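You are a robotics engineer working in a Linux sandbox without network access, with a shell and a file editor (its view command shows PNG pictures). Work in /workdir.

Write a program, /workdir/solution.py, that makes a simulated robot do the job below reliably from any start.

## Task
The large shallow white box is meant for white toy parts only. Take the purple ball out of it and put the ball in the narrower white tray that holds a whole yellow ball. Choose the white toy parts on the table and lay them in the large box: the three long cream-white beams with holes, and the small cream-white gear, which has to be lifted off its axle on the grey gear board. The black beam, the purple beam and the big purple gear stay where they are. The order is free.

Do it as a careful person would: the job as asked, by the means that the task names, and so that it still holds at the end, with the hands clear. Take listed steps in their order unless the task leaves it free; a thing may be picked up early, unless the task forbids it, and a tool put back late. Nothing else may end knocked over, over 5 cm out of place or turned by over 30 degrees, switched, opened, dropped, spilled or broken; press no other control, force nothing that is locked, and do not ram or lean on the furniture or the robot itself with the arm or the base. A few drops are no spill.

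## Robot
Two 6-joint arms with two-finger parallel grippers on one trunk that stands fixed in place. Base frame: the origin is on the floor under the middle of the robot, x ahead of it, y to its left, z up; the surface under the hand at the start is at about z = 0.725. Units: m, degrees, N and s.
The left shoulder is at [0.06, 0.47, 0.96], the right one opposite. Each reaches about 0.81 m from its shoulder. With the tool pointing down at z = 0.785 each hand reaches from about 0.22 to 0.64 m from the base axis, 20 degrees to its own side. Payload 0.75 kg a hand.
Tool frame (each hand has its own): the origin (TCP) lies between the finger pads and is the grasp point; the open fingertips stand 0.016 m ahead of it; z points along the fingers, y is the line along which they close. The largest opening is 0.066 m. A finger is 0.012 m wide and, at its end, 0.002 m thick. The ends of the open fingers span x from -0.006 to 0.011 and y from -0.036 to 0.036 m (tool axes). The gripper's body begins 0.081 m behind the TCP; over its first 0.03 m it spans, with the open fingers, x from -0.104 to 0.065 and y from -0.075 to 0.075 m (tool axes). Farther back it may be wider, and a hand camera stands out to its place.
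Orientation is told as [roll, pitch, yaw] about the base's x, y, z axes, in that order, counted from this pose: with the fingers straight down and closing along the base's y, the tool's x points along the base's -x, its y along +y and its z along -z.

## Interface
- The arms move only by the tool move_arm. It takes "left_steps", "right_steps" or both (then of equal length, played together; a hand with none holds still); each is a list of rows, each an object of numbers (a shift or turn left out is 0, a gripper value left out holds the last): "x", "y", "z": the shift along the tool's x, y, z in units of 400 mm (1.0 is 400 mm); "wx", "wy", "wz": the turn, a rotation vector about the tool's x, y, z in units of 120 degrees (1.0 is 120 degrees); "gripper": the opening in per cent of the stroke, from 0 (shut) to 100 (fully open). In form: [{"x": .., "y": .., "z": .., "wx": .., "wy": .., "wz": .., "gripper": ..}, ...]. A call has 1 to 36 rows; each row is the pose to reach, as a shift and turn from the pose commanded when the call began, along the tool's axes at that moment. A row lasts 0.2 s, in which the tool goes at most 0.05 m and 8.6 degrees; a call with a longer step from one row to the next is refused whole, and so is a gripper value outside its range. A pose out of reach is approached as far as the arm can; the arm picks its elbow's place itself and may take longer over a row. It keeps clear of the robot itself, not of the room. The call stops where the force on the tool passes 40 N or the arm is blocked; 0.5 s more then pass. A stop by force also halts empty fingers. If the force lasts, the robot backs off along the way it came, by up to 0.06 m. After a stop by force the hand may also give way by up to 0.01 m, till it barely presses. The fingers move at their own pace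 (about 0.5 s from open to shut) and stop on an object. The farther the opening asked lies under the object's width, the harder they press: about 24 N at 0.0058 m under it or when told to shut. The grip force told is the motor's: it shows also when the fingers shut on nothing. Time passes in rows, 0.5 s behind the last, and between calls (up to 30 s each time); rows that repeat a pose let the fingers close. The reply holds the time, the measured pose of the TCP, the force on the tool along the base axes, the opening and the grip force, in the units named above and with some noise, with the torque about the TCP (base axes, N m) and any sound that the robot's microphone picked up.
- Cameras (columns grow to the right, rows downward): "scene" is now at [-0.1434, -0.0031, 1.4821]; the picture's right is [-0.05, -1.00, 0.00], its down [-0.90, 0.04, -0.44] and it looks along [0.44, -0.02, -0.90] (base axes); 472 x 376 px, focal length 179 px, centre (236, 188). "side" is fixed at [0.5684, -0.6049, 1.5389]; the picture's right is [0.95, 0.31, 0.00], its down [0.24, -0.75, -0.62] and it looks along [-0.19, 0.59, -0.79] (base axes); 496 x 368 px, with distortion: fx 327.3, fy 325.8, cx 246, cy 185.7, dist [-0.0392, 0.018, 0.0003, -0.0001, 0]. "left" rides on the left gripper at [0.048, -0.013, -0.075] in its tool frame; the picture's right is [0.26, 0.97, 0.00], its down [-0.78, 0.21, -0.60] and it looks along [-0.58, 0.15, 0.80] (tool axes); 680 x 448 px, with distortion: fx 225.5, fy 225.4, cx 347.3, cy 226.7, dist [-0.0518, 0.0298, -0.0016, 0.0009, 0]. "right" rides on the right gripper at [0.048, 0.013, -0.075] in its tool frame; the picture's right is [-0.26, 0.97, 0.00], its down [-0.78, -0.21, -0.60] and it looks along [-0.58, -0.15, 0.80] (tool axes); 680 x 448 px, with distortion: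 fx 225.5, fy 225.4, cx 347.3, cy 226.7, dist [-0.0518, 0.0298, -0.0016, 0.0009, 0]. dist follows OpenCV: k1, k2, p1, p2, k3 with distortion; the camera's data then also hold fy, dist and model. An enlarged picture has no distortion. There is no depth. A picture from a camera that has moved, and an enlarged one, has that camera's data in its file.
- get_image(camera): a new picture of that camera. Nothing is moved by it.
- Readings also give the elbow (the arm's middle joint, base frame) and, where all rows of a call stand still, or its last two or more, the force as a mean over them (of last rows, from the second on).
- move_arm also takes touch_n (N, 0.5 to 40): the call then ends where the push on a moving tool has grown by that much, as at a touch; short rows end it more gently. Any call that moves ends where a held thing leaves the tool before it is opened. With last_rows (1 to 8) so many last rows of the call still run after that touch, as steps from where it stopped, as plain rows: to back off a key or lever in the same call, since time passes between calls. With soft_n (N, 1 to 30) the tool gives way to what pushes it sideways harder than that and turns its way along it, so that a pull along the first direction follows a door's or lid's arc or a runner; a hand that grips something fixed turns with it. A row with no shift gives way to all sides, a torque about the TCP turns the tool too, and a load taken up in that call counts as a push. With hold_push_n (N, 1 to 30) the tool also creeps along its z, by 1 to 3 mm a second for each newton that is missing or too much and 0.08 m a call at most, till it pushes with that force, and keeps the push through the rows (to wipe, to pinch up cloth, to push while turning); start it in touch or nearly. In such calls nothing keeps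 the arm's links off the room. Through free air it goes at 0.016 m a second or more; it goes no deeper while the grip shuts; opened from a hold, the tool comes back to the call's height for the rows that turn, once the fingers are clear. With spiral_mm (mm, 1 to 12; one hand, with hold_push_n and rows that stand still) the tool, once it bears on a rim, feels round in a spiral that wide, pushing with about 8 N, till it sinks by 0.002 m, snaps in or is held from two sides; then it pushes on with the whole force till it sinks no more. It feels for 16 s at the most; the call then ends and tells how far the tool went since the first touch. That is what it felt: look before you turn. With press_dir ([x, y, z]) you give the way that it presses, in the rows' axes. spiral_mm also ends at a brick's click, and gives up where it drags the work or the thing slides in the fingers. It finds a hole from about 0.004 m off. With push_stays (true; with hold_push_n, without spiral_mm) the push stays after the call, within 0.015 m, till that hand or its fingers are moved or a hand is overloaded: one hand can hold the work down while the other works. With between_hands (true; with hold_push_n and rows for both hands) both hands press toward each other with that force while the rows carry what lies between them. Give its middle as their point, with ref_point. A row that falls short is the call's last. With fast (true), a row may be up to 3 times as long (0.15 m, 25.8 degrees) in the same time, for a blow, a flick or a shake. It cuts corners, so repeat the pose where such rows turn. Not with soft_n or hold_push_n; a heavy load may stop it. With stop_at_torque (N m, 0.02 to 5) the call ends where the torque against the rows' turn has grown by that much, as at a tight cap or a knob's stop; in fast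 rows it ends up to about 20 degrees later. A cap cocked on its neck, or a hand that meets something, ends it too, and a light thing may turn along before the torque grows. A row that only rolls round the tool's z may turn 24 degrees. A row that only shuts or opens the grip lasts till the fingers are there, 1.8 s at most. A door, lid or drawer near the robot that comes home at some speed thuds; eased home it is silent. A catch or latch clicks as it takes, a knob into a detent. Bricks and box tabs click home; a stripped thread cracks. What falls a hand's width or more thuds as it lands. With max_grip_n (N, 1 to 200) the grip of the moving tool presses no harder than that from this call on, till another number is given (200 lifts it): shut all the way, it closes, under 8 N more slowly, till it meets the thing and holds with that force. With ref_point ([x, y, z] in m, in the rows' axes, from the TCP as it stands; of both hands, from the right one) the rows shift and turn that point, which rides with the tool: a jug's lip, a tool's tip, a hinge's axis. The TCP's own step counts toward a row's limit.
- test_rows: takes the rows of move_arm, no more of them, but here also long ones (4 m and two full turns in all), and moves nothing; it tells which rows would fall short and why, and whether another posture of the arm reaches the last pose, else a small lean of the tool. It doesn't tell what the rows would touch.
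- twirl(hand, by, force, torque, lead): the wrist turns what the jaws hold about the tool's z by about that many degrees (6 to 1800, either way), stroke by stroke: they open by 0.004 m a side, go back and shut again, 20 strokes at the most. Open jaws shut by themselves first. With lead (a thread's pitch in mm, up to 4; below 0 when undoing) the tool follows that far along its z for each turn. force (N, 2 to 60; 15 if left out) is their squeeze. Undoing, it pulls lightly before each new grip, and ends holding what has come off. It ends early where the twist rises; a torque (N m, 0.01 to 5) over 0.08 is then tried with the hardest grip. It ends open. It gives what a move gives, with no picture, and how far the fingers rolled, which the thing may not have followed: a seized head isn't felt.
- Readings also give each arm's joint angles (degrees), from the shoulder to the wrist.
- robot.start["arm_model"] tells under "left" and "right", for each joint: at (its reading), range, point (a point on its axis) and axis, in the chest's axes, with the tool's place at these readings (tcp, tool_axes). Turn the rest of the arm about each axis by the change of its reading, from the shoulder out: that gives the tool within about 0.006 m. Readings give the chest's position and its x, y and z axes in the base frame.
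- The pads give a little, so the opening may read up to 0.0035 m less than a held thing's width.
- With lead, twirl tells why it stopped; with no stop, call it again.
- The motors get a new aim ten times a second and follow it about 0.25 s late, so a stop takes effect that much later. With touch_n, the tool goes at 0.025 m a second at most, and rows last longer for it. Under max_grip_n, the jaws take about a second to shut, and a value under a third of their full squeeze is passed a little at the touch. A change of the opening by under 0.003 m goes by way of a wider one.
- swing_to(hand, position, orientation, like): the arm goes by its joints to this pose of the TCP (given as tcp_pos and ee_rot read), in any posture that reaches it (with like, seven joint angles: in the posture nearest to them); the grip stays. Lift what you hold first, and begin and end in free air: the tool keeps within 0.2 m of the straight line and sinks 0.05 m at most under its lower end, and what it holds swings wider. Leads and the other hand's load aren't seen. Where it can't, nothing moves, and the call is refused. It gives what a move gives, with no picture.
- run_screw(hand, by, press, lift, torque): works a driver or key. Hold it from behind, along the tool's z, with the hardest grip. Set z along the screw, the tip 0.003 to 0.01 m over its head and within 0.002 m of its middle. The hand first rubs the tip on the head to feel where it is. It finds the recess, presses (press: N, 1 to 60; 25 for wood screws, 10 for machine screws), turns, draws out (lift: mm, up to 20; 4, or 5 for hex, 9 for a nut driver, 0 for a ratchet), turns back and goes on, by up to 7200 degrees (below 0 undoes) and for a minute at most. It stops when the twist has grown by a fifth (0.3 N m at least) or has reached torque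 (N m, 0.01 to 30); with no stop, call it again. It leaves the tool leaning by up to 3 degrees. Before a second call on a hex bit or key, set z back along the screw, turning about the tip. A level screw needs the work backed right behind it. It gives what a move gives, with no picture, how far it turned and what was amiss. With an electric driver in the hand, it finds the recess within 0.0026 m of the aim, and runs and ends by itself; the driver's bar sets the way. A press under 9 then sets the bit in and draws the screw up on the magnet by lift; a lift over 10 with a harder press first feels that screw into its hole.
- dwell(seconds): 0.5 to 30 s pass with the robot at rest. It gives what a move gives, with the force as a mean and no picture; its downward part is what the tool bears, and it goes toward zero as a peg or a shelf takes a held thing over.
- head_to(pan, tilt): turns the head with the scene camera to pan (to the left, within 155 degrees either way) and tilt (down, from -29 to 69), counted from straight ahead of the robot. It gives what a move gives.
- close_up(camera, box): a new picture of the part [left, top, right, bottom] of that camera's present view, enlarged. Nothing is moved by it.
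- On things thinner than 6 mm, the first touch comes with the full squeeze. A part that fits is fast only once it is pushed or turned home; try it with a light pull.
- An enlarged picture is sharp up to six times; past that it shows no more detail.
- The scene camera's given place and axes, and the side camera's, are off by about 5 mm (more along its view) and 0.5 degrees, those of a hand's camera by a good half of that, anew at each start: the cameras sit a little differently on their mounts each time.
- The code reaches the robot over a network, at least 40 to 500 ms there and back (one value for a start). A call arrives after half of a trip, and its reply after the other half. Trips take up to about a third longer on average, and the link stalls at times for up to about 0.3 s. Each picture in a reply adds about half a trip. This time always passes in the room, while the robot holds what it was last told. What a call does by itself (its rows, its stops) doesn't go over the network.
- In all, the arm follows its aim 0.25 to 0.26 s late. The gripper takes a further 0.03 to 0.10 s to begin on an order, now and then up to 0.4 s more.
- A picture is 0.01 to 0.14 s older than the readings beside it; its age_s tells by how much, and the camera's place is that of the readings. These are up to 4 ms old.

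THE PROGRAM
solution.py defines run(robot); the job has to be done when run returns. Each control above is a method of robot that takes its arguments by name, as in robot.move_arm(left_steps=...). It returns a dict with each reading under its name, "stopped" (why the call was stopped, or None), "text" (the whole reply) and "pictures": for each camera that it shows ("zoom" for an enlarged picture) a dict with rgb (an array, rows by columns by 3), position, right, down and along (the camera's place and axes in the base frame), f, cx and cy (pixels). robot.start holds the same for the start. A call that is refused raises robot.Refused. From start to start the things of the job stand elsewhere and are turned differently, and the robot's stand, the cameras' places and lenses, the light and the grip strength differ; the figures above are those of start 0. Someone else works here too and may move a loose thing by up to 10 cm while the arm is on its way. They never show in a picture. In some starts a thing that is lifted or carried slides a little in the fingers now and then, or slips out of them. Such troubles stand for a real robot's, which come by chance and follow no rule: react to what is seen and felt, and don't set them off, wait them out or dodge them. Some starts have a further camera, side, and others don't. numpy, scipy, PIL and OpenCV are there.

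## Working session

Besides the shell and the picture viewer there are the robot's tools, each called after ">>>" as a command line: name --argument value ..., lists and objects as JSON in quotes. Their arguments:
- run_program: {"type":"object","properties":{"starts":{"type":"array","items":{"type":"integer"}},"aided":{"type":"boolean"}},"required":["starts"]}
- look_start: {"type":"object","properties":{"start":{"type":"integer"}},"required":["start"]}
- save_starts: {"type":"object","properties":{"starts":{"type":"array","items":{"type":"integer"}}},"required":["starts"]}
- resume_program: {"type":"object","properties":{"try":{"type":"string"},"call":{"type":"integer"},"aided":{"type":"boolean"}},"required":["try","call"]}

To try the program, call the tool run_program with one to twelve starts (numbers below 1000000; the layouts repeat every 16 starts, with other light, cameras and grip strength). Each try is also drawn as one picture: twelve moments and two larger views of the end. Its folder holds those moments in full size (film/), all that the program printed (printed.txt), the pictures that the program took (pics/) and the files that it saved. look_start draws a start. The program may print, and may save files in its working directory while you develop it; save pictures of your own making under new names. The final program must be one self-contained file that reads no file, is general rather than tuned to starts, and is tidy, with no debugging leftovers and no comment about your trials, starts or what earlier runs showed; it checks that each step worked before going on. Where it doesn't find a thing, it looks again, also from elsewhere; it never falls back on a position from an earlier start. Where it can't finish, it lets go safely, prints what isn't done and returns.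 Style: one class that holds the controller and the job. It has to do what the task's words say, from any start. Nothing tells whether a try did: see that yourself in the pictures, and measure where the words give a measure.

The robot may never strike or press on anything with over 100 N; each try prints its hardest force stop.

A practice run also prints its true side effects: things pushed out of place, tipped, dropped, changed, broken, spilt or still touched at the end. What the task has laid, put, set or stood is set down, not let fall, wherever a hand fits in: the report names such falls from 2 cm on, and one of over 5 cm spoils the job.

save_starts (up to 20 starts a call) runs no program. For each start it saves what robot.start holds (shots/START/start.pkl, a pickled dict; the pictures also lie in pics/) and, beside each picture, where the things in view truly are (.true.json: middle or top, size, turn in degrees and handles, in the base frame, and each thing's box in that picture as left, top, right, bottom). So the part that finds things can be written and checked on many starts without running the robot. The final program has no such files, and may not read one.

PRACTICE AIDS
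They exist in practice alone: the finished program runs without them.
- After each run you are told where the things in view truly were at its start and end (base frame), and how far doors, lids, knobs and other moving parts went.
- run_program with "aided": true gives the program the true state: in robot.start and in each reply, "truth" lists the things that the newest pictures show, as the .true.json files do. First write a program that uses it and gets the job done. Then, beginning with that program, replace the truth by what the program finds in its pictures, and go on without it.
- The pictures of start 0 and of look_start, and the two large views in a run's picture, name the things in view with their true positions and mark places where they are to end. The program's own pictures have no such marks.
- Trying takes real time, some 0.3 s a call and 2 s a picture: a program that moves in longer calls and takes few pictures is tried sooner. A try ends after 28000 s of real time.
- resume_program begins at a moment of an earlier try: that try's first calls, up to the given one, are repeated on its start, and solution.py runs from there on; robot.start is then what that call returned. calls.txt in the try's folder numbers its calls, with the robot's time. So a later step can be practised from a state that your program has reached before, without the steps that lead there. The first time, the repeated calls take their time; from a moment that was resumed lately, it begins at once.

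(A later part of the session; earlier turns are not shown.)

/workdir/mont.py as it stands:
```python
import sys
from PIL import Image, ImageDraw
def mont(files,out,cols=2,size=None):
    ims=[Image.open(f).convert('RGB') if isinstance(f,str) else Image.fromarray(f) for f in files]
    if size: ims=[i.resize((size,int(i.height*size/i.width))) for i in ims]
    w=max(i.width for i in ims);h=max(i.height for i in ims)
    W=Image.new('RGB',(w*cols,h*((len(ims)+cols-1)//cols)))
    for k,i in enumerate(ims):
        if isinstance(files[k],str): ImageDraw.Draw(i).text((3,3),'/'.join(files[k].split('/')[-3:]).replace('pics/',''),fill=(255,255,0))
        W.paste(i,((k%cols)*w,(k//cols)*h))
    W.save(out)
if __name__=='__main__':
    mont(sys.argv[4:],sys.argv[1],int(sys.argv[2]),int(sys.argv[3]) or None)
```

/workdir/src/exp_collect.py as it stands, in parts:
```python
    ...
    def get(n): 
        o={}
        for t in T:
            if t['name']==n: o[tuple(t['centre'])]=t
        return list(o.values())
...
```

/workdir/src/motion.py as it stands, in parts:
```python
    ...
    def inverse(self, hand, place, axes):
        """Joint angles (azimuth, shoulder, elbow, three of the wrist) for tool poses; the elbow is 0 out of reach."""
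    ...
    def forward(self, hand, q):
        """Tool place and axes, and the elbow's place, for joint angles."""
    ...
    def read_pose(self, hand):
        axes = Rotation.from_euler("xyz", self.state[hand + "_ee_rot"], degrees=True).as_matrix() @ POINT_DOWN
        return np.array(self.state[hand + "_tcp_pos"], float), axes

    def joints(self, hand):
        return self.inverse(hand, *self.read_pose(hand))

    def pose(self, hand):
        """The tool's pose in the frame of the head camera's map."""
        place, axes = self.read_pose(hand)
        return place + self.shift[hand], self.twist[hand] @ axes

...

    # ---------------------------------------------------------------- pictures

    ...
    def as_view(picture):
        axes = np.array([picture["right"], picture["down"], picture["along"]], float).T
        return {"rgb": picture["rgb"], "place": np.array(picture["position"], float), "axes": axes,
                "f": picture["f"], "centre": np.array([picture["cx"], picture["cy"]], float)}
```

View /workdir/v/a.png

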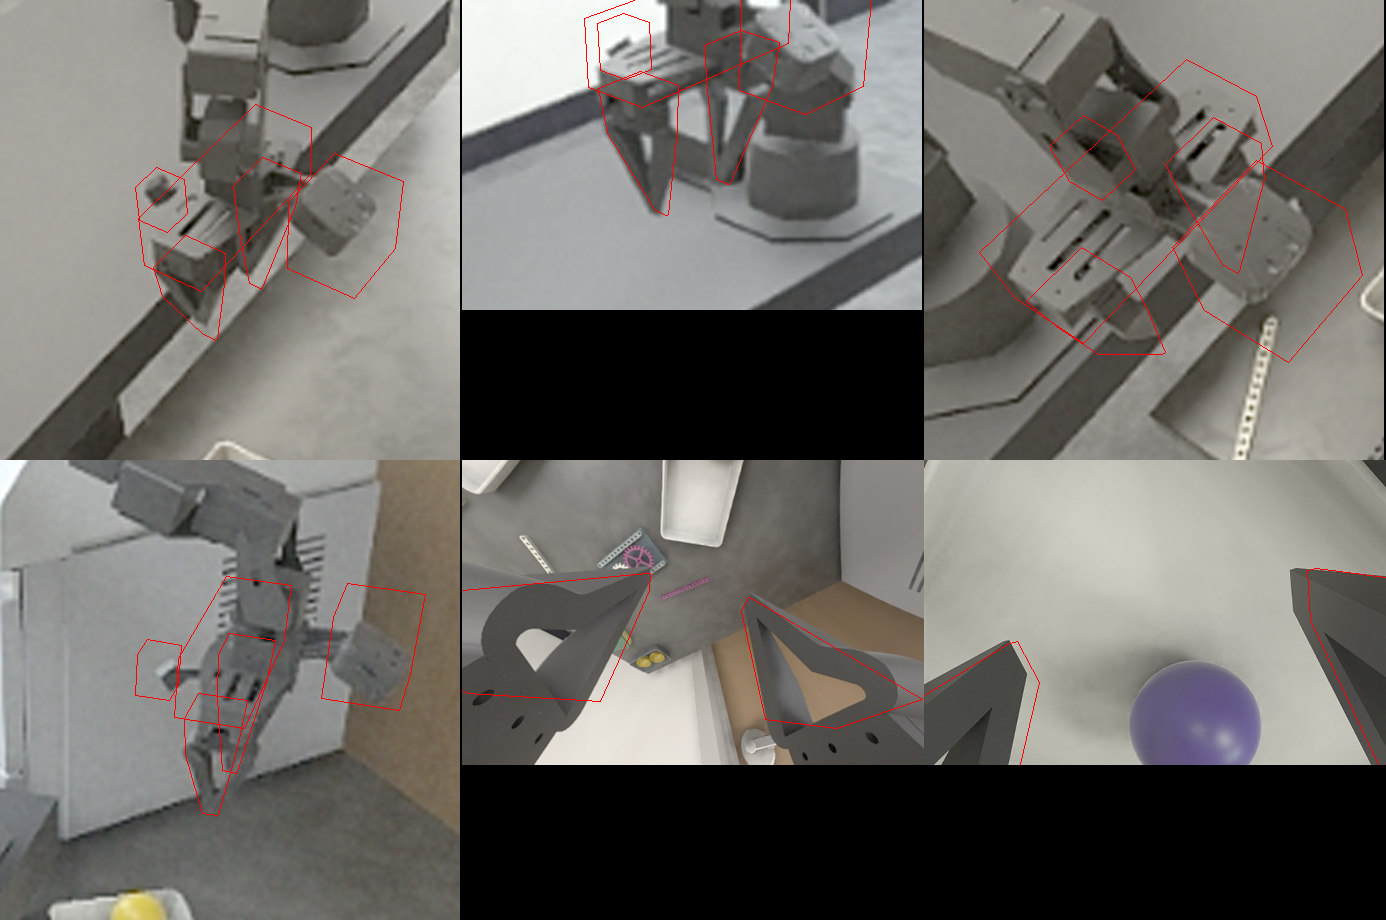

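```bash
cd /workdir && cat > src/head.py <<'E'
"""Sort the toy kit: the purple ball into the ball tray, the white beams and the white gear into the large box.

The head camera maps the table; each grasp is aimed with the hand's own camera; every step is checked by the grip
or by a new picture, and the map is made anew before each part.
"""

import itertools

import cv2
import numpy as np
from scipy.optimize import least_squares
from scipy.spatial.transform import Rotation

TABLE = 0.725
PLATFORM_FRONT, PLATFORM_TOP, PLATFORM_BOTTOM = 0.182, 0.833, 0.773
UP = np.array([0.0, 0.0, 1.0])
POINT_DOWN = np.diag([-1.0, 1.0, -1.0])
SIDE = {"left": 1.0, "right": -1.0}
OPENING = 0.066
CELL = 0.002
AREA = (0.08, 0.90, -0.62, 0.72)

# Length, width, corner radius and height of each kind of thing.
SHAPES = {
    "box": (0.240, 0.200, 0.014, 0.030),
    "tray": (0.200, 0.130, 0.014, 0.035),
    "beam": (0.148, 0.009, 0.0045, 0.008),
    "gear": (0.044, 0.044, 0.022, 0.006),
    "big gear": (0.064, 0.064, 0.032, 0.006),
    "board": (0.140, 0.090, 0.003, 0.022),
    "ball": (0.052, 0.052, 0.026, 0.052),
    "yellow ball": (0.052, 0.052, 0.026, 0.052),
}
FLOOR = 0.003
WALL_SLOPE = 0.007
GEAR_SEAT, AXLE_TOP, GEAR_SPACING = TABLE + 0.030, TABLE + 0.044, 0.050

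# Cross-sections of a finger: place along the tool's z, half width, thickness.
FINGER = ((0.016, 0.006, 0.002), (-0.030, 0.013, 0.022), (-0.050, 0.016, 0.036), (-0.081, 0.018, 0.040))


def turn(axis, angle):
    """Rotation matrices about the base axis 0, 1 or 2, for one angle or an array of angles (radians)."""
    angle = np.asarray(angle, float)
    i, j = (axis + 1) % 3, (axis + 2) % 3
    m = np.zeros(angle.shape + (3, 3))
    m[..., axis, axis] = 1.0
    m[..., i, i] = m[..., j, j] = np.cos(angle)
    m[..., j, i] = np.sin(angle)
    m[..., i, j] = -np.sin(angle)
    return m


def wrap(angle, period=2 * np.pi):
    return (angle + period / 2) % period - period / 2


def outline(kind, grow=0.0, count=48):
    """Evenly spaced points on a thing's outline seen from above, and the outward directions there."""
    length, width, radius, _ = SHAPES[kind]
    angles = np.radians(np.arange(0.05, 360, 0.1))
    normals = np.c_[np.cos(angles), np.sin(angles)]
    points = np.sign(normals) * [length / 2 - radius, width / 2 - radius] + radius * normals
    points, normals = np.vstack([points, points[:1]]), np.vstack([normals, normals[:1]])
    run = np.r_[0, np.cumsum(np.linalg.norm(np.diff(points, axis=0), axis=1))]
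    at = (np.arange(count) + 0.5) * run[-1] / count
    points, normals = (np.c_[np.interp(at, run, a[:, 0]), np.interp(at, run, a[:, 1])] for a in (points, normals))
    return points + grow * normals, normals


def make_thing(kind, x, y, z, yaw=0.0):
    """A thing of the map; its place is the middle of its underside."""
    return {"kind": kind, "place": np.array([x, y, z], float), "yaw": float(yaw)}


def to_local(thing, points):
    return (np.asarray(points)[..., :2] - thing["place"][:2]) @ turn(2, thing["yaw"])[:2, :2]


def to_map(thing, points):
    size = np.shape(points)[-1]
    return points @ turn(2, thing["yaw"])[:size, :size].T + thing["place"][:size]


def outside(thing, points):
    """Distance of points from a thing's outline seen from above; negative inside."""
    length, width, radius, _ = SHAPES[thing["kind"]]
    d = np.abs(to_local(thing, points)) - [length / 2 - radius, width / 2 - radius]
    return np.linalg.norm(np.maximum(d, 0), axis=-1) + np.minimum(d.max(axis=-1), 0) - radius


class Sorter:
    """The controller of both arms, the perception and the job."""

    def __init__(self, robot):
        self.robot = robot
        self.state = robot.start
        self.shoulder, self.links, self.command = {}, {}, {}
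        self.twist = {hand: np.eye(3) for hand in SIDE}
        self.shift = {hand: np.zeros(3) for hand in SIDE}
        self.mount = {hand: np.zeros(3) for hand in SIDE}
        for hand in SIDE:
            model = robot.start["arm_model"][hand]
            chain = np.array([model["point"][1], model["point"][3], model["point"][5], model["tcp"]])
            self.shoulder[hand] = chain[0] + robot.start["chest position"]
            self.links[hand] = np.linalg.norm(np.diff(chain, axis=0), axis=1)
            self.command[hand] = self.joints(hand)

E
python3 - <<'E'
s=open('/workdir/src/motion.py').read()
s=s[:s.index('    # ---------------------------------------------------------------- pictures')]
open('/workdir/src/motion.py','w').write(s)
E
cat > src/vision.py <<'E'
    # ---------------------------------------------------------------- pictures

    def shoot(self, camera, box):
        """An enlarged picture as a view; a hand's camera is placed by what is known of that arm's errors."""
        picture = self.robot.close_up(camera=camera, box=[int(v) for v in box])["pictures"]["zoom"]
        view = {"rgb": picture["rgb"], "f": picture["f"], "centre": np.array([picture["cx"], picture["cy"]]),
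                "place": np.array(picture["position"], float),
                "axes": np.array([picture["right"], picture["down"], picture["along"]], float).T}
        return self.complete(view, camera)

    def complete(self, view, camera):
        view["pivot"] = view["place"]
        if camera in SIDE:
            read_place, read_axes = self.read_pose(camera)
            view["pivot"], axes = self.pose(camera)
            view["place"] = view["pivot"] + axes @ (read_axes.T @ (view["place"] - read_place) + self.mount[camera])
            view["axes"] = self.twist[camera] @ view["axes"]
        view["clear"] = self.unhidden(view, camera)
        return view

    @staticmethod
    def project(view, points):
        seen = (points - view["place"]) @ view["axes"]
        return view["centre"] + view["f"] * seen[..., :2] / np.maximum(seen[..., 2:], 1e-3)

    @staticmethod
    def hand_parts(opening):
        """Corner points, in tool axes, of the two fingers, the gripper's body, its camera and the camera bracket."""
        fingers = [[(x * half, side * (opening / 2 + y * thick), z) for z, half, thick in FINGER
                    for x in (-1, 1) for y in (0, 1)] for side in (-1, 1)]
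        blocks = [((-0.025, 0.025), (-0.075, 0.075), (-0.081, -0.125)),
                  ((0.040, 0.065), (-0.025, 0.025), (-0.068, -0.100)),
                  ((-0.112, -0.060), (-0.028, 0.028), (-0.090, -0.150))]
        return [np.array(part) for part in fingers + [list(itertools.product(*block)) for block in blocks]]

    def unhidden(self, view, camera):
        """The pixels of a view that the robot's own parts leave free."""
        cube = np.array(list(itertools.product((-1.0, 1.0), repeat=3)))
        solids = []
        for hand in SIDE:
            place, axes = self.pose(hand)
            parts = self.hand_parts(self.state[hand + "_width"])
            if hand == camera:
                solids += [place + (part[:12, None] + 0.003 * cube).reshape(-1, 3) @ axes.T for part in parts[:2]]
                solids += [place + part[4:] * [1.6, 1, 1] @ axes.T for part in parts[:2]]
                continue
            solids += [place + (part[:, None] + 0.008 * cube).reshape(-1, 3) @ axes.T for part in parts]
            chain = [place - 0.13 * axes[:, 2], place - self.links[hand][2] * axes[:, 2],
                     np.array(self.state[hand + "_elbow"]), self.shoulder[hand], self.shoulder[hand] - 0.1 * UP]
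            solids += [np.vstack([a + 0.04 * cube, b + 0.04 * cube]) for a, b in zip(chain, chain[1:])]
        edges = np.arange(-0.6, 0.61, 0.1)
        for (near, far), sides in itertools.product(((PLATFORM_FRONT + 0.006, 0.1), (0.1, -0.05)), zip(edges, edges[1:])):
            solids.append(np.array(list(itertools.product((near, far), sides, (PLATFORM_BOTTOM, PLATFORM_TOP)))))
        clear = np.ones(view["rgb"].shape[:2], np.uint8)
        for solid in solids:
            solid = solid[(solid - view["place"]) @ view["axes"][:, 2] > 0.015]
            if len(solid) > 2:
                cv2.fillConvexPoly(clear, cv2.convexHull(self.project(view, solid).round().astype(np.int32)), 0)
        clear[:2] = clear[-2:] = clear[:, :2] = clear[:, -2:] = 0
        return clear

    def plan_view(self, views, height, area=AREA, cell=CELL):
        """The views laid flat on a level plane, rows along x and columns along y."""
        x, y = np.meshgrid(np.arange(area[0], area[1], cell), np.arange(area[2], area[3], cell), indexing="ij")
        grid = np.dstack([x, y, np.full(x.shape, height)])
        rgb, seen = np.zeros(grid.shape, np.float32), np.zeros(x.shape, bool)
        for view in views:
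            pixels = self.project(view, grid).astype(np.float32)
            scale = view["f"] * cell / np.linalg.norm(grid.mean(axis=(0, 1)) - view["place"])
            picture = cv2.GaussianBlur(view["rgb"].astype(np.float32), (0, 0), max(0.3, 0.35 * scale))
            fresh = (cv2.remap(view["clear"], pixels, None, cv2.INTER_NEAREST) > 0) & ~seen
            rgb[fresh] = cv2.remap(picture, pixels, None, cv2.INTER_LINEAR)[fresh]
            seen |= fresh
        return {"rgb": rgb, "seen": seen, "grid": grid[..., :2], "cell": cell, "height": height}

    @staticmethod
    def feature(rgb, kind):
        """An image that is high on things of this kind and low around them."""
        red, green, blue = np.moveaxis(rgb.astype(np.float32) + 12, -1, 0)
        if kind == "ball":
            return np.minimum(np.log(blue / green), 2.5 * np.minimum(np.log(blue / red), np.log(red / green) + 0.2))
        if kind == "yellow ball":
            return np.log(np.minimum(red, 1.3 * green) / blue)
        if kind == "big gear":
            return np.minimum(np.log(red / green), np.log(red / blue) + 0.5)
        return np.log(np.minimum(np.minimum(red, green), blue))

    # ---------------------------------------------------------------- finding things

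    def search(self, plan, kind, where, yaws=None, least=0.7, most=1):
        """The best matches of a thing's outline in a plan view, with their middles among the cells 'where'."""
        inset, outset, blur, count = {"box": (0.009, 0.013, 0.004, 44), "tray": (0.009, 0.013, 0.004, 36),
                                      "beam": (0.0045, 0.0065, 0.0022, 48), "gear": (0.0065, 0.005, 0.002, 24),
                                      "big gear": (0.0065, 0.005, 0.002, 24)}.get(kind, (0.007, 0.008, 0.003, 24))
        if yaws is None:
            yaws = np.radians(np.arange(0, 180, 2.5)) if kind in ("box", "tray", "beam") else [0.0]
        weight = cv2.GaussianBlur(plan["seen"].astype(np.float32), (0, 0), blur / plan["cell"])
        image = cv2.GaussianBlur(plan["rgb"], (0, 0), blur / plan["cell"]) / np.maximum(weight, 0.01)[..., None]
        pad = int(0.18 / plan["cell"])
        image = np.pad(np.where(plan["seen"], self.feature(image, kind), np.nan), pad, constant_values=np.nan)
        middles = np.argwhere(where)
        if not len(middles):
            return []
        flat = (middles + pad) @ [image.shape[1], 1]
        probes = np.array([outline(kind, -inset, count)[0], outline(kind, outset, count)[0]])
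        scores = []
        for yaw in yaws:
            steps = (probes @ turn(2, yaw)[:2, :2].T / plan["cell"]).round().astype(int) @ [image.shape[1], 1]
            contrast = np.tanh((image.take(flat[:, None] + steps[0]) - image.take(flat[:, None] + steps[1])) / 0.3)
            scores.append(np.nan_to_num(contrast, nan=0.5).mean(axis=1))
        best, angle = np.max(scores, axis=0), np.asarray(yaws)[np.argmax(scores, axis=0)]
        points = plan["grid"][where]
        underside = plan["height"] - SHAPES[kind][3] * (0.5 if "ball" in kind or kind == "beam" else 1.0)
        found = []
        while len(found) < most and best.max() > least:
            k = best.argmax()
            found.append(dict(make_thing(kind, *points[k], underside, angle[k]), score=float(best[k])))
            best[outside(found[-1], points) < 0.005] = 0
        return found

    @staticmethod
    def solid_points(kind):
        """Points whose outline in a picture is the thing's outline."""
        _, _, radius, height = SHAPES[kind]
        if "ball" in kind:
            z = np.linspace(-1, 1, 900)
            around, ring = 2.39996 * np.arange(900), np.sqrt(1 - z**2)
            return radius * np.c_[ring * np.cos(around), ring * np.sin(around), z + 1]
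        top = outline(kind, count=240)[0]
        if kind in ("box", "tray"):
            return np.c_[top, np.full(len(top), height)]
        return np.vstack([np.c_[top, np.full(len(top), z)] for z in (0.0, height)])

    def edge_points(self, view, image, points, reach, breadth):
        """Points on the outline of a projected solid, their normals, and the nearby edges where the image falls."""
        pixels = self.project(view, points)
        hull = cv2.convexHull(pixels.astype(np.float32), returnPoints=False)[:, 0]
        hull = np.r_[hull, hull[0]]
        run = np.r_[0, np.cumsum(np.linalg.norm(np.diff(pixels[hull], axis=0), axis=1))]
        at = np.linspace(0, run[-1], 120, endpoint=False)
        side = np.searchsorted(run, at, side="right") - 1
        share = ((at - run[side]) / (run[side + 1] - run[side]))[:, None]
        solid = points[hull[side]] * (1 - share) + points[hull[side + 1]] * share
        along = pixels[hull[side + 1]] - pixels[hull[side]]
        along /= np.linalg.norm(along, axis=1, keepdims=True)
        normal = np.c_[along[:, 1], -along[:, 0]]
        middle = self.project(view, solid)
        size = view["f"] / np.maximum((solid - view["place"]) @ view["axes"][:, 2], 0.02)
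        out = np.linspace(-1, 1, 61) * np.maximum(reach * size, 4.0)[:, None]
        across = np.linspace(-0.5, 0.5, 11) * np.maximum(breadth * size, 3.0)[:, None]
        spots = (middle[:, None, None] + out[:, :, None, None] * normal[:, None, None]
                 + across[:, None, :, None] * along[:, None, None]).astype(np.float32).reshape(len(at), -1, 2)
        values = cv2.remap(image, spots, None, cv2.INTER_LINEAR).reshape(len(at), 61, 11)
        free = cv2.remap(view["clear"], spots, None, cv2.INTER_NEAREST).reshape(len(at), 61, 11).min(axis=2) > 0
        profile = values.max(axis=2) if breadth else values.mean(axis=2)
        fall = np.where(free[:, :-4] & free[:, 4:], profile[:, :-4] - profile[:, 4:], 0)
        fall = cv2.GaussianBlur(fall, (7, 1), 1.2)
        peak = (fall * (1 - 0.4 * np.linspace(-1, 1, 57) ** 2)).argmax(axis=1)
        rows = np.arange(len(at))
        visible = free[:, 26:35].all(axis=1)
        step = profile[rows, np.maximum(peak - 5, 0)] - profile[rows, np.minimum(peak + 9, 60)]
        good = visible & (step > 0.12) & (peak > 0) & (peak < 56)
        edge = middle + out[rows, peak + 2][:, None] * normal
        return solid[good], normal[good], edge[good], visible.sum()

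    def fit(self, views, thing, reach, height_doubt=0.0005, twist_doubt=0.0, yaw_doubt=0.5):
        """Refine a thing's pose by its edges; with a twist doubt, also how a hand's views are turned about the tool.

        Returns the thing, with the share of its visible outline that was matched, and that turn.
        """
        kind = thing["kind"]
        images = [self.feature(cv2.GaussianBlur(view["rgb"].astype(np.float32), (0, 0), 0.7), kind) for view in views]
        model = self.solid_points(kind)
        round_thing = SHAPES[kind][0] == SHAPES[kind][1]
        doubt = np.array([0.05, 0.05, height_doubt, 1e-5 if round_thing else yaw_doubt] + [max(twist_doubt, 1e-6)] * 3)

        def posed(x):
            change = x * doubt
            spin = Rotation.from_rotvec(change[4:]).as_matrix()
            turned = [dict(v, place=v["pivot"] + spin @ (v["place"] - v["pivot"]), axes=spin @ v["axes"]) for v in views]
            return dict(thing, place=thing["place"] + change[:3], yaw=thing["yaw"] + change[3]), turned, spin

        def misfit(x, matches):
            moved, turned, _ = posed(x)
            return np.concatenate([((self.project(view, to_map(moved, local)) - edge) * normal).sum(axis=1)
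                                   for view, (local, normal, edge) in zip(turned, matches)])

        x = np.zeros(7)
        for span in np.geomspace(reach, 0.0025, 5):
            moved, turned, _ = posed(x)
            matches, visible = [], 0
            for view, image in zip(turned, images):
                solid, normal, edge, count = self.edge_points(view, image, to_map(moved, model), span,
                                                              0.009 if "gear" in kind else 0.0)
                matches.append(((solid - moved["place"]) @ turn(2, moved["yaw"]), normal, edge))
                visible += count
            if sum(len(match[0]) for match in matches) < 15:
                return dict(thing, matched=0.0, visible=visible / 120), np.eye(3)
            slack = max(0.8, 0.15 * span * views[0]["f"] / np.linalg.norm(moved["place"] - views[0]["place"]))
            for _ in range(3):
                weight = 0.4 / np.sqrt(1 + (misfit(x, matches) / (2 * slack)) ** 2) / slack
                x = least_squares(lambda v, w=weight, m=matches: np.r_[w * misfit(v, m), v], x, method="lm").x
        moved, _, spin = posed(x)
        return dict(moved, matched=float((np.abs(misfit(x, matches)) < 2.0).sum() / visible), visible=visible / 120), spin

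E
cat > dev.py <<'E'
import numpy as np, pickle, glob, cv2, importlib, sys, time
from mont import mont
np.set_printoptions(suppress=True,linewidth=220,precision=1)
def load(parts):
    src=''.join(open(f'/workdir/src/{p}.py').read() for p in parts)
    open('/workdir/v/built.py','w').write(src)
    g={}; exec(compile(src,'/workdir/v/built.py','exec'),g); return g
class Fake:
    def __init__(s): s.start=pickle.load(open('/workdir/shots/0/start.pkl','rb'))
def setstate(G,S,h,p,R,w=.066):
    from scipy.spatial.transform import Rotation
    st=dict(S.state); st[h+'_tcp_pos']=list(p); st[h+'_ee_rot']=list(Rotation.from_matrix(R@G['POINT_DOWN']).as_euler('xyz',degrees=True)); st[h+'_width']=w
    st[h+'_elbow']=S.forward(h,S.inverse(h,np.array(p),R))[2]; S.state=st
def parked(G,S):
    for h,sg in G['SIDE'].items(): setstate(G,S,h,[.25,.4*sg,1.08],G['turn'](2,-.35*sg)@G['POINT_DOWN'])
def truth(T,name):
    o={}
    for t in T:
        if t['name']==name: o.setdefault(tuple(np.round(t['centre'],2)),t)
    return list(o.values())
def overlay(G,S,view,things,spin=np.eye(3)):
    im=view['rgb'].copy(); im[view['clear']==0]//=2; im[view['clear']==0,2]+=60
    v=dict(view,place=view['pivot']+spin@(view['place']-view['pivot']),axes=spin@view['axes'])
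    for t in things:
        u=S.project(v,G['to_map'](t,S.solid_points(t['kind'])))
        cv2.polylines(im,[cv2.convexHull((u*16).round().astype(np.int32))],True,(255,0,0),1,cv2.LINE_AA,4)
    return im
E
cat > t1.py <<'E'
from dev import *
from scipy.spatial.transform import Rotation
G=load(['head','motion','vision']); S=G['Sorter'](Fake()); mk=G['make_thing']; TABLE=.725
ims=[]
for f in sorted(glob.glob('runs/00[56]*/log.pkl')):
    T,log=pickle.load(open(f,'rb')); print(f)
    for l in log[4:]:
        tag,h,v,(p,R),q=l
        parked(G,S); setstate(G,S,h,p,R); S.twist[h]=np.eye(3)
        name={'box':'empty parts tray','ball':'empty parts tray','gear':'small gear','beam':'long kit beam'}[tag]
        if tag!='box': continue
        t=truth(T,name)[0]
        v=S.complete(dict(v),h)
        th=mk('box',*t['centre'][:2],TABLE,np.radians(t['yaw']))
        t0=time.time()
        pl=S.plan_view([v],TABLE+.03,(th['place'][0]-.25,th['place'][0]+.25,th['place'][1]-.25,th['place'][1]+.25))
        wh=np.linalg.norm(pl['grid']-th['place'][:2],axis=-1)<.06; wh[::2]=0; wh[:,::2]=0
        c=S.search(pl,'box',wh,th['yaw']+np.radians(np.arange(-12,13,2)),least=.3)[0]
        c['yaw']=th['yaw']
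        r,spin=S.fit([v],c,.025,.008,.08,.005)
        print(' ',h,np.degrees(q),round(c['score'],2),'dp',(th['place']-r['place'])*1e3,'dR',Rotation.from_matrix(spin).as_rotvec(degrees=True),round(r['matched'],2),round(r['visible'],2),round(time.time()-t0,1))
        ims.append(overlay(G,S,v,[r],spin))
mont(ims[::4][:9],'v/a.png',3,560)
E
python3 t1.py
```

```text
runs/005_start16/log.pkl
  left [-65.8  39.4  47.9  -0.5  82.9   0.4] 0.93 dp [-0.7  1.5 -0.9] dR [-1.1  2.5  0.7] 1.0 0.83 0.1
  left [-65.   43.1  53.5  -0.2  73.4  35.9] 0.81 dp [-0.9  0.2 -0.7] dR [-0.9  2.6  1.2] 1.0 0.57 0.1
  left [-66.2  55.1  41.9  -0.   77.2 -17.8] 0.82 dp [1.1 2.9 0.3] dR [-1.   2.4  1.2] 1.0 0.6 0.1
  right [59.2 39.9 45.6  0.1 99.6 -0.2] 0.89 dp [ 0.1  1.7 -0.3] dR [ 1.2  0.3 -1.5] 1.0 0.81 0.1
  right [ 57.8  25.1  80.7   0.2  69.1 -39.7] 0.77 dp [-1.5  5.   0.8] dR [ 1.3 -0.1 -1.9] 1.0 0.57 0.1
  right [60.  35.8 75.4  0.2 68.6 44.7] 0.76 dp [-4.5  1.4  1.3] dR [ 1.5 -0.2 -1.6] 0.68 0.82 0.1
runs/005_start20/log.pkl
  left [-58.3  27.1  66.3   0.1  96.7   0.2] 0.72 dp [16.6 14.6 -0.3] dR [ 0.9 -4.5 -1.7] 1.0 0.39 0.1
  left [-56.7   8.1 103.2   0.1  63.9  41.2] 0.72 dp [15.4 -3.7 -2.1] dR [ 3.8 -4.8 -3.4] 1.0 0.44 0.1
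  left [-57.6  19.2 100.8   0.3  59.6  27. ] 0.68 dp [12.4 -2.4 -2.3] dR [ 3.6 -4.6 -4.2] 1.0 0.34 0.1
  right [ 72.4  57.5  40.8   0.   67.  -20.2] 0.73 dp [-2.9 -0.9  4.5] dR [ 3.7  3.  -3.2] 1.0 0.4 0.1
runs/006_start17/log.pkl
  left [-60.4  41.7  49.    0.1  69.1   0.2] 0.91 dp [ 4.  -4.6 -1.8] dR [ 1.2 -1.   0.9] 1.0 0.77 0.1
  left [-60.8  48.1  48.9   0.   63.2 -21.5] 0.89 dp [ 4.3 -3.4 -1.6] dR [ 1.1 -1.1  0.6] 1.0 0.71 0.1
  left [-59.6  56.7  44.4   0.1  59.5  42. ] 0.71 dp [-0.1 -4.5 -1.3] dR [ 1.4 -0.9  0.5] 1.0 0.42 0.1
  right [45.9 34.6 54.1  0.1 91.6 -0.2] 0.87 dp [-1.   2.6  1.7] dR [-0.1 -0.6  1.2] 1.0 0.82 0.1
  right [46.2 28.4 76.2  0.1 70.5  1.2] 0.83 dp [-1.8  2.4  2.3] dR [-0.  -0.8  1.4] 1.0 0.72 0.1
  right [ 45.2  40.   68.9   0.1  71.4 -48.7] 0.68 dp [-0.6  2.3  2.9] dR [-0.2 -0.5  1.5] 1.0 0.46 0.1
runs/006_start19/log.pkl
  left [-62.9  39.9  55.   -0.3  59.8   0.3] 0.92 dp [-4.8 -2.4  4.1] dR [-1.6  0.6  1.6] 1.0 0.83 0.1
  left [-62.2  48.   51.2  -0.4  55.4  42.9] 0.78 dp [-2.3 -0.4  5.3] dR [-1.8  0.8  1.7] 1.0 0.54 0.1
  left [-63.9  57.5  44.6   0.3  53.1 -42.3] 0.76 dp [-2.6  1.7  3.8] dR [-1.8  0.6  1.7] 1.0 0.58 0.1
  right [ 43.6  45.   37.8   0.1 107.6  -0.2] 0.85 dp [-2.9  1.8  1.5] dR [1.5 0.1 1. ] 1.0 0.84 0.1
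  right [43.7 20.4 87.5  0.3 67.   2.6] 0.85 dp [-4.9  0.   3. ] dR [ 1.5 -0.4  0.5] 1.0 0.74 0.1
  right [ 43.2  31.2  82.4  -0.   65.8 -36.3] 0.73 dp [-2.1 -1.7  3.3] dR [ 1.6 -0.4  0.3] 1.0 0.5 0.1
runs/006_start21/log.pkl
  left [-56.5  43.4  43.8  -0.2  78.3   0. ] 0.89 dp [ 2.8  2.8 -0.6] dR [ 1.6 -1.2  1.4] 1.0 0.8 0.1
  left [-56.4  47.8  47.3  -0.1  70.1   2.5] 0.84 dp [ 2.7  3.6 -0. ] dR [ 1.7 -1.2  1.2] 1.0 0.68 0.1
  left [-57.1  55.4  44.3   0.   65.3 -39.3] 0.75 dp [ 2.4  5.1 -0.4] dR [ 1.6 -1.   1. ] 1.0 0.48 0.1
  right [48.4 36.3 51.8 -0.3 87.   0.1] 0.85 dp [ 5.8  2.9 -3.6] dR [-3.7 -1.8  1.1] 1.0 0.76 0.1
  right [48.8 38.3 60.4 -0.4 76.3 25.5] 0.8 dp [ 5.6  1.  -3.2] dR [-3.6 -2.1  1.8] 1.0 0.68 0.1
  right [48.2 49.4 52.5 -0.1 78.1 -4.9] 0.73 dp [ 3.6  1.7 -2.7] dR [-3.7 -2.1  1.9] 1.0 0.59 0.1
runs/006_start24/log.pkl
  left [-57.8  27.1  66.2  -0.2  96.9   0.1] 0.76 dp [ 0.4 -8.6 -4.7] dR [-1.   1.  -4.6] 1.0 0.57 0.1
  left [-57.8   7.1 103.9   0.3  63.9   6.4] 0.72 dp [ 1.4 -8.6 -1.6] dR [-0.3  0.  -4.5] 1.0 0.44 0.1
  left [-58.9  19.7 100.5   0.1  60.1 -48.2] 0.75 dp [ 2.1 -2.3 -2.3] dR [-1.2  0.2 -4.5] 1.0 0.48 0.1
runs/006_start27/log.pkl
  left [-54.6  37.9  49.7  -0.1 102.8   0.1] 0.79 dp [ 8.5 -4.2 -1.5] dR [ 1.3 -3.7 -1. ] 1.0 0.54 0.1
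  left [-53.6  16.   93.1  -0.1  65.7  31.6] 0.73 dp [10.4 -1.9 -0.9] dR [ 0.3 -3.  -2.9] 1.0 0.41 0.1
  left [-54.7  27.1  89.6  -0.2  63.6   0.4] 0.76 dp [ 4.9 -6.1 -0.3] dR [ 1.3 -3.9 -2.9] 0.99 0.57 0.1
  right [68.2 43.  44.   0.4 77.8 -0.1] 0.92 dp [  2.5 -10.6  -2. ] dR [-1.4  0.3 -0.8] 1.0 0.81 0.1
  right [ 67.1  48.1  45.8   0.3  70.8 -40.7] 0.81 dp [  7.  -10.6  -1. ] dR [-1.3  0.7 -0.7] 1.0 0.92 0.1
  right [ 67.8  54.7  45.5   0.   64.9 -14.6] 0.79 dp [  3.8 -10.8  -0.8] dR [-1.4  0.5 -0.7] 1.0 0.6 0.1
runs/006_start29/log.pkl
  left [-57.9  42.8  42.5  -0.   84.6   0.1] 0.88 dp [2.8 4.1 1.1] dR [ 0.9  0.6 -1. ] 1.0 0.8 0.1
  left [-59.1  46.7  46.8  -0.1  76.5 -51.8] 0.87 dp [3.2 6.3 1.5] dR [ 1.   0.6 -1. ] 1.0 0.81 0.1
  left [-57.8  51.   50.9  -0.2  67.9   9.6] 0.78 dp [3.8 4.8 2.3] dR [ 0.9  0.8 -0.8] 1.0 0.62 0.1
  right [52.9 35.7 52.8  0.  86.2 -0.4] 0.89 dp [-6.1  2.2  6.3] dR [4.7 1.9 0.2] 1.0 0.81 0.1
  right [ 52.1  38.6  59.7   0.   77.  -40.8] 0.77 dp [-5.3  4.9  6.3] dR [ 4.3  1.3 -0.6] 1.0 0.58 0.1
  right [ 52.3  49.9  51.5  -0.1  78.4 -49.8] 0.7 dp [-3.8  3.7  7.1] dR [ 4.5  1.5 -0.8] 1.0 0.42 0.1
```

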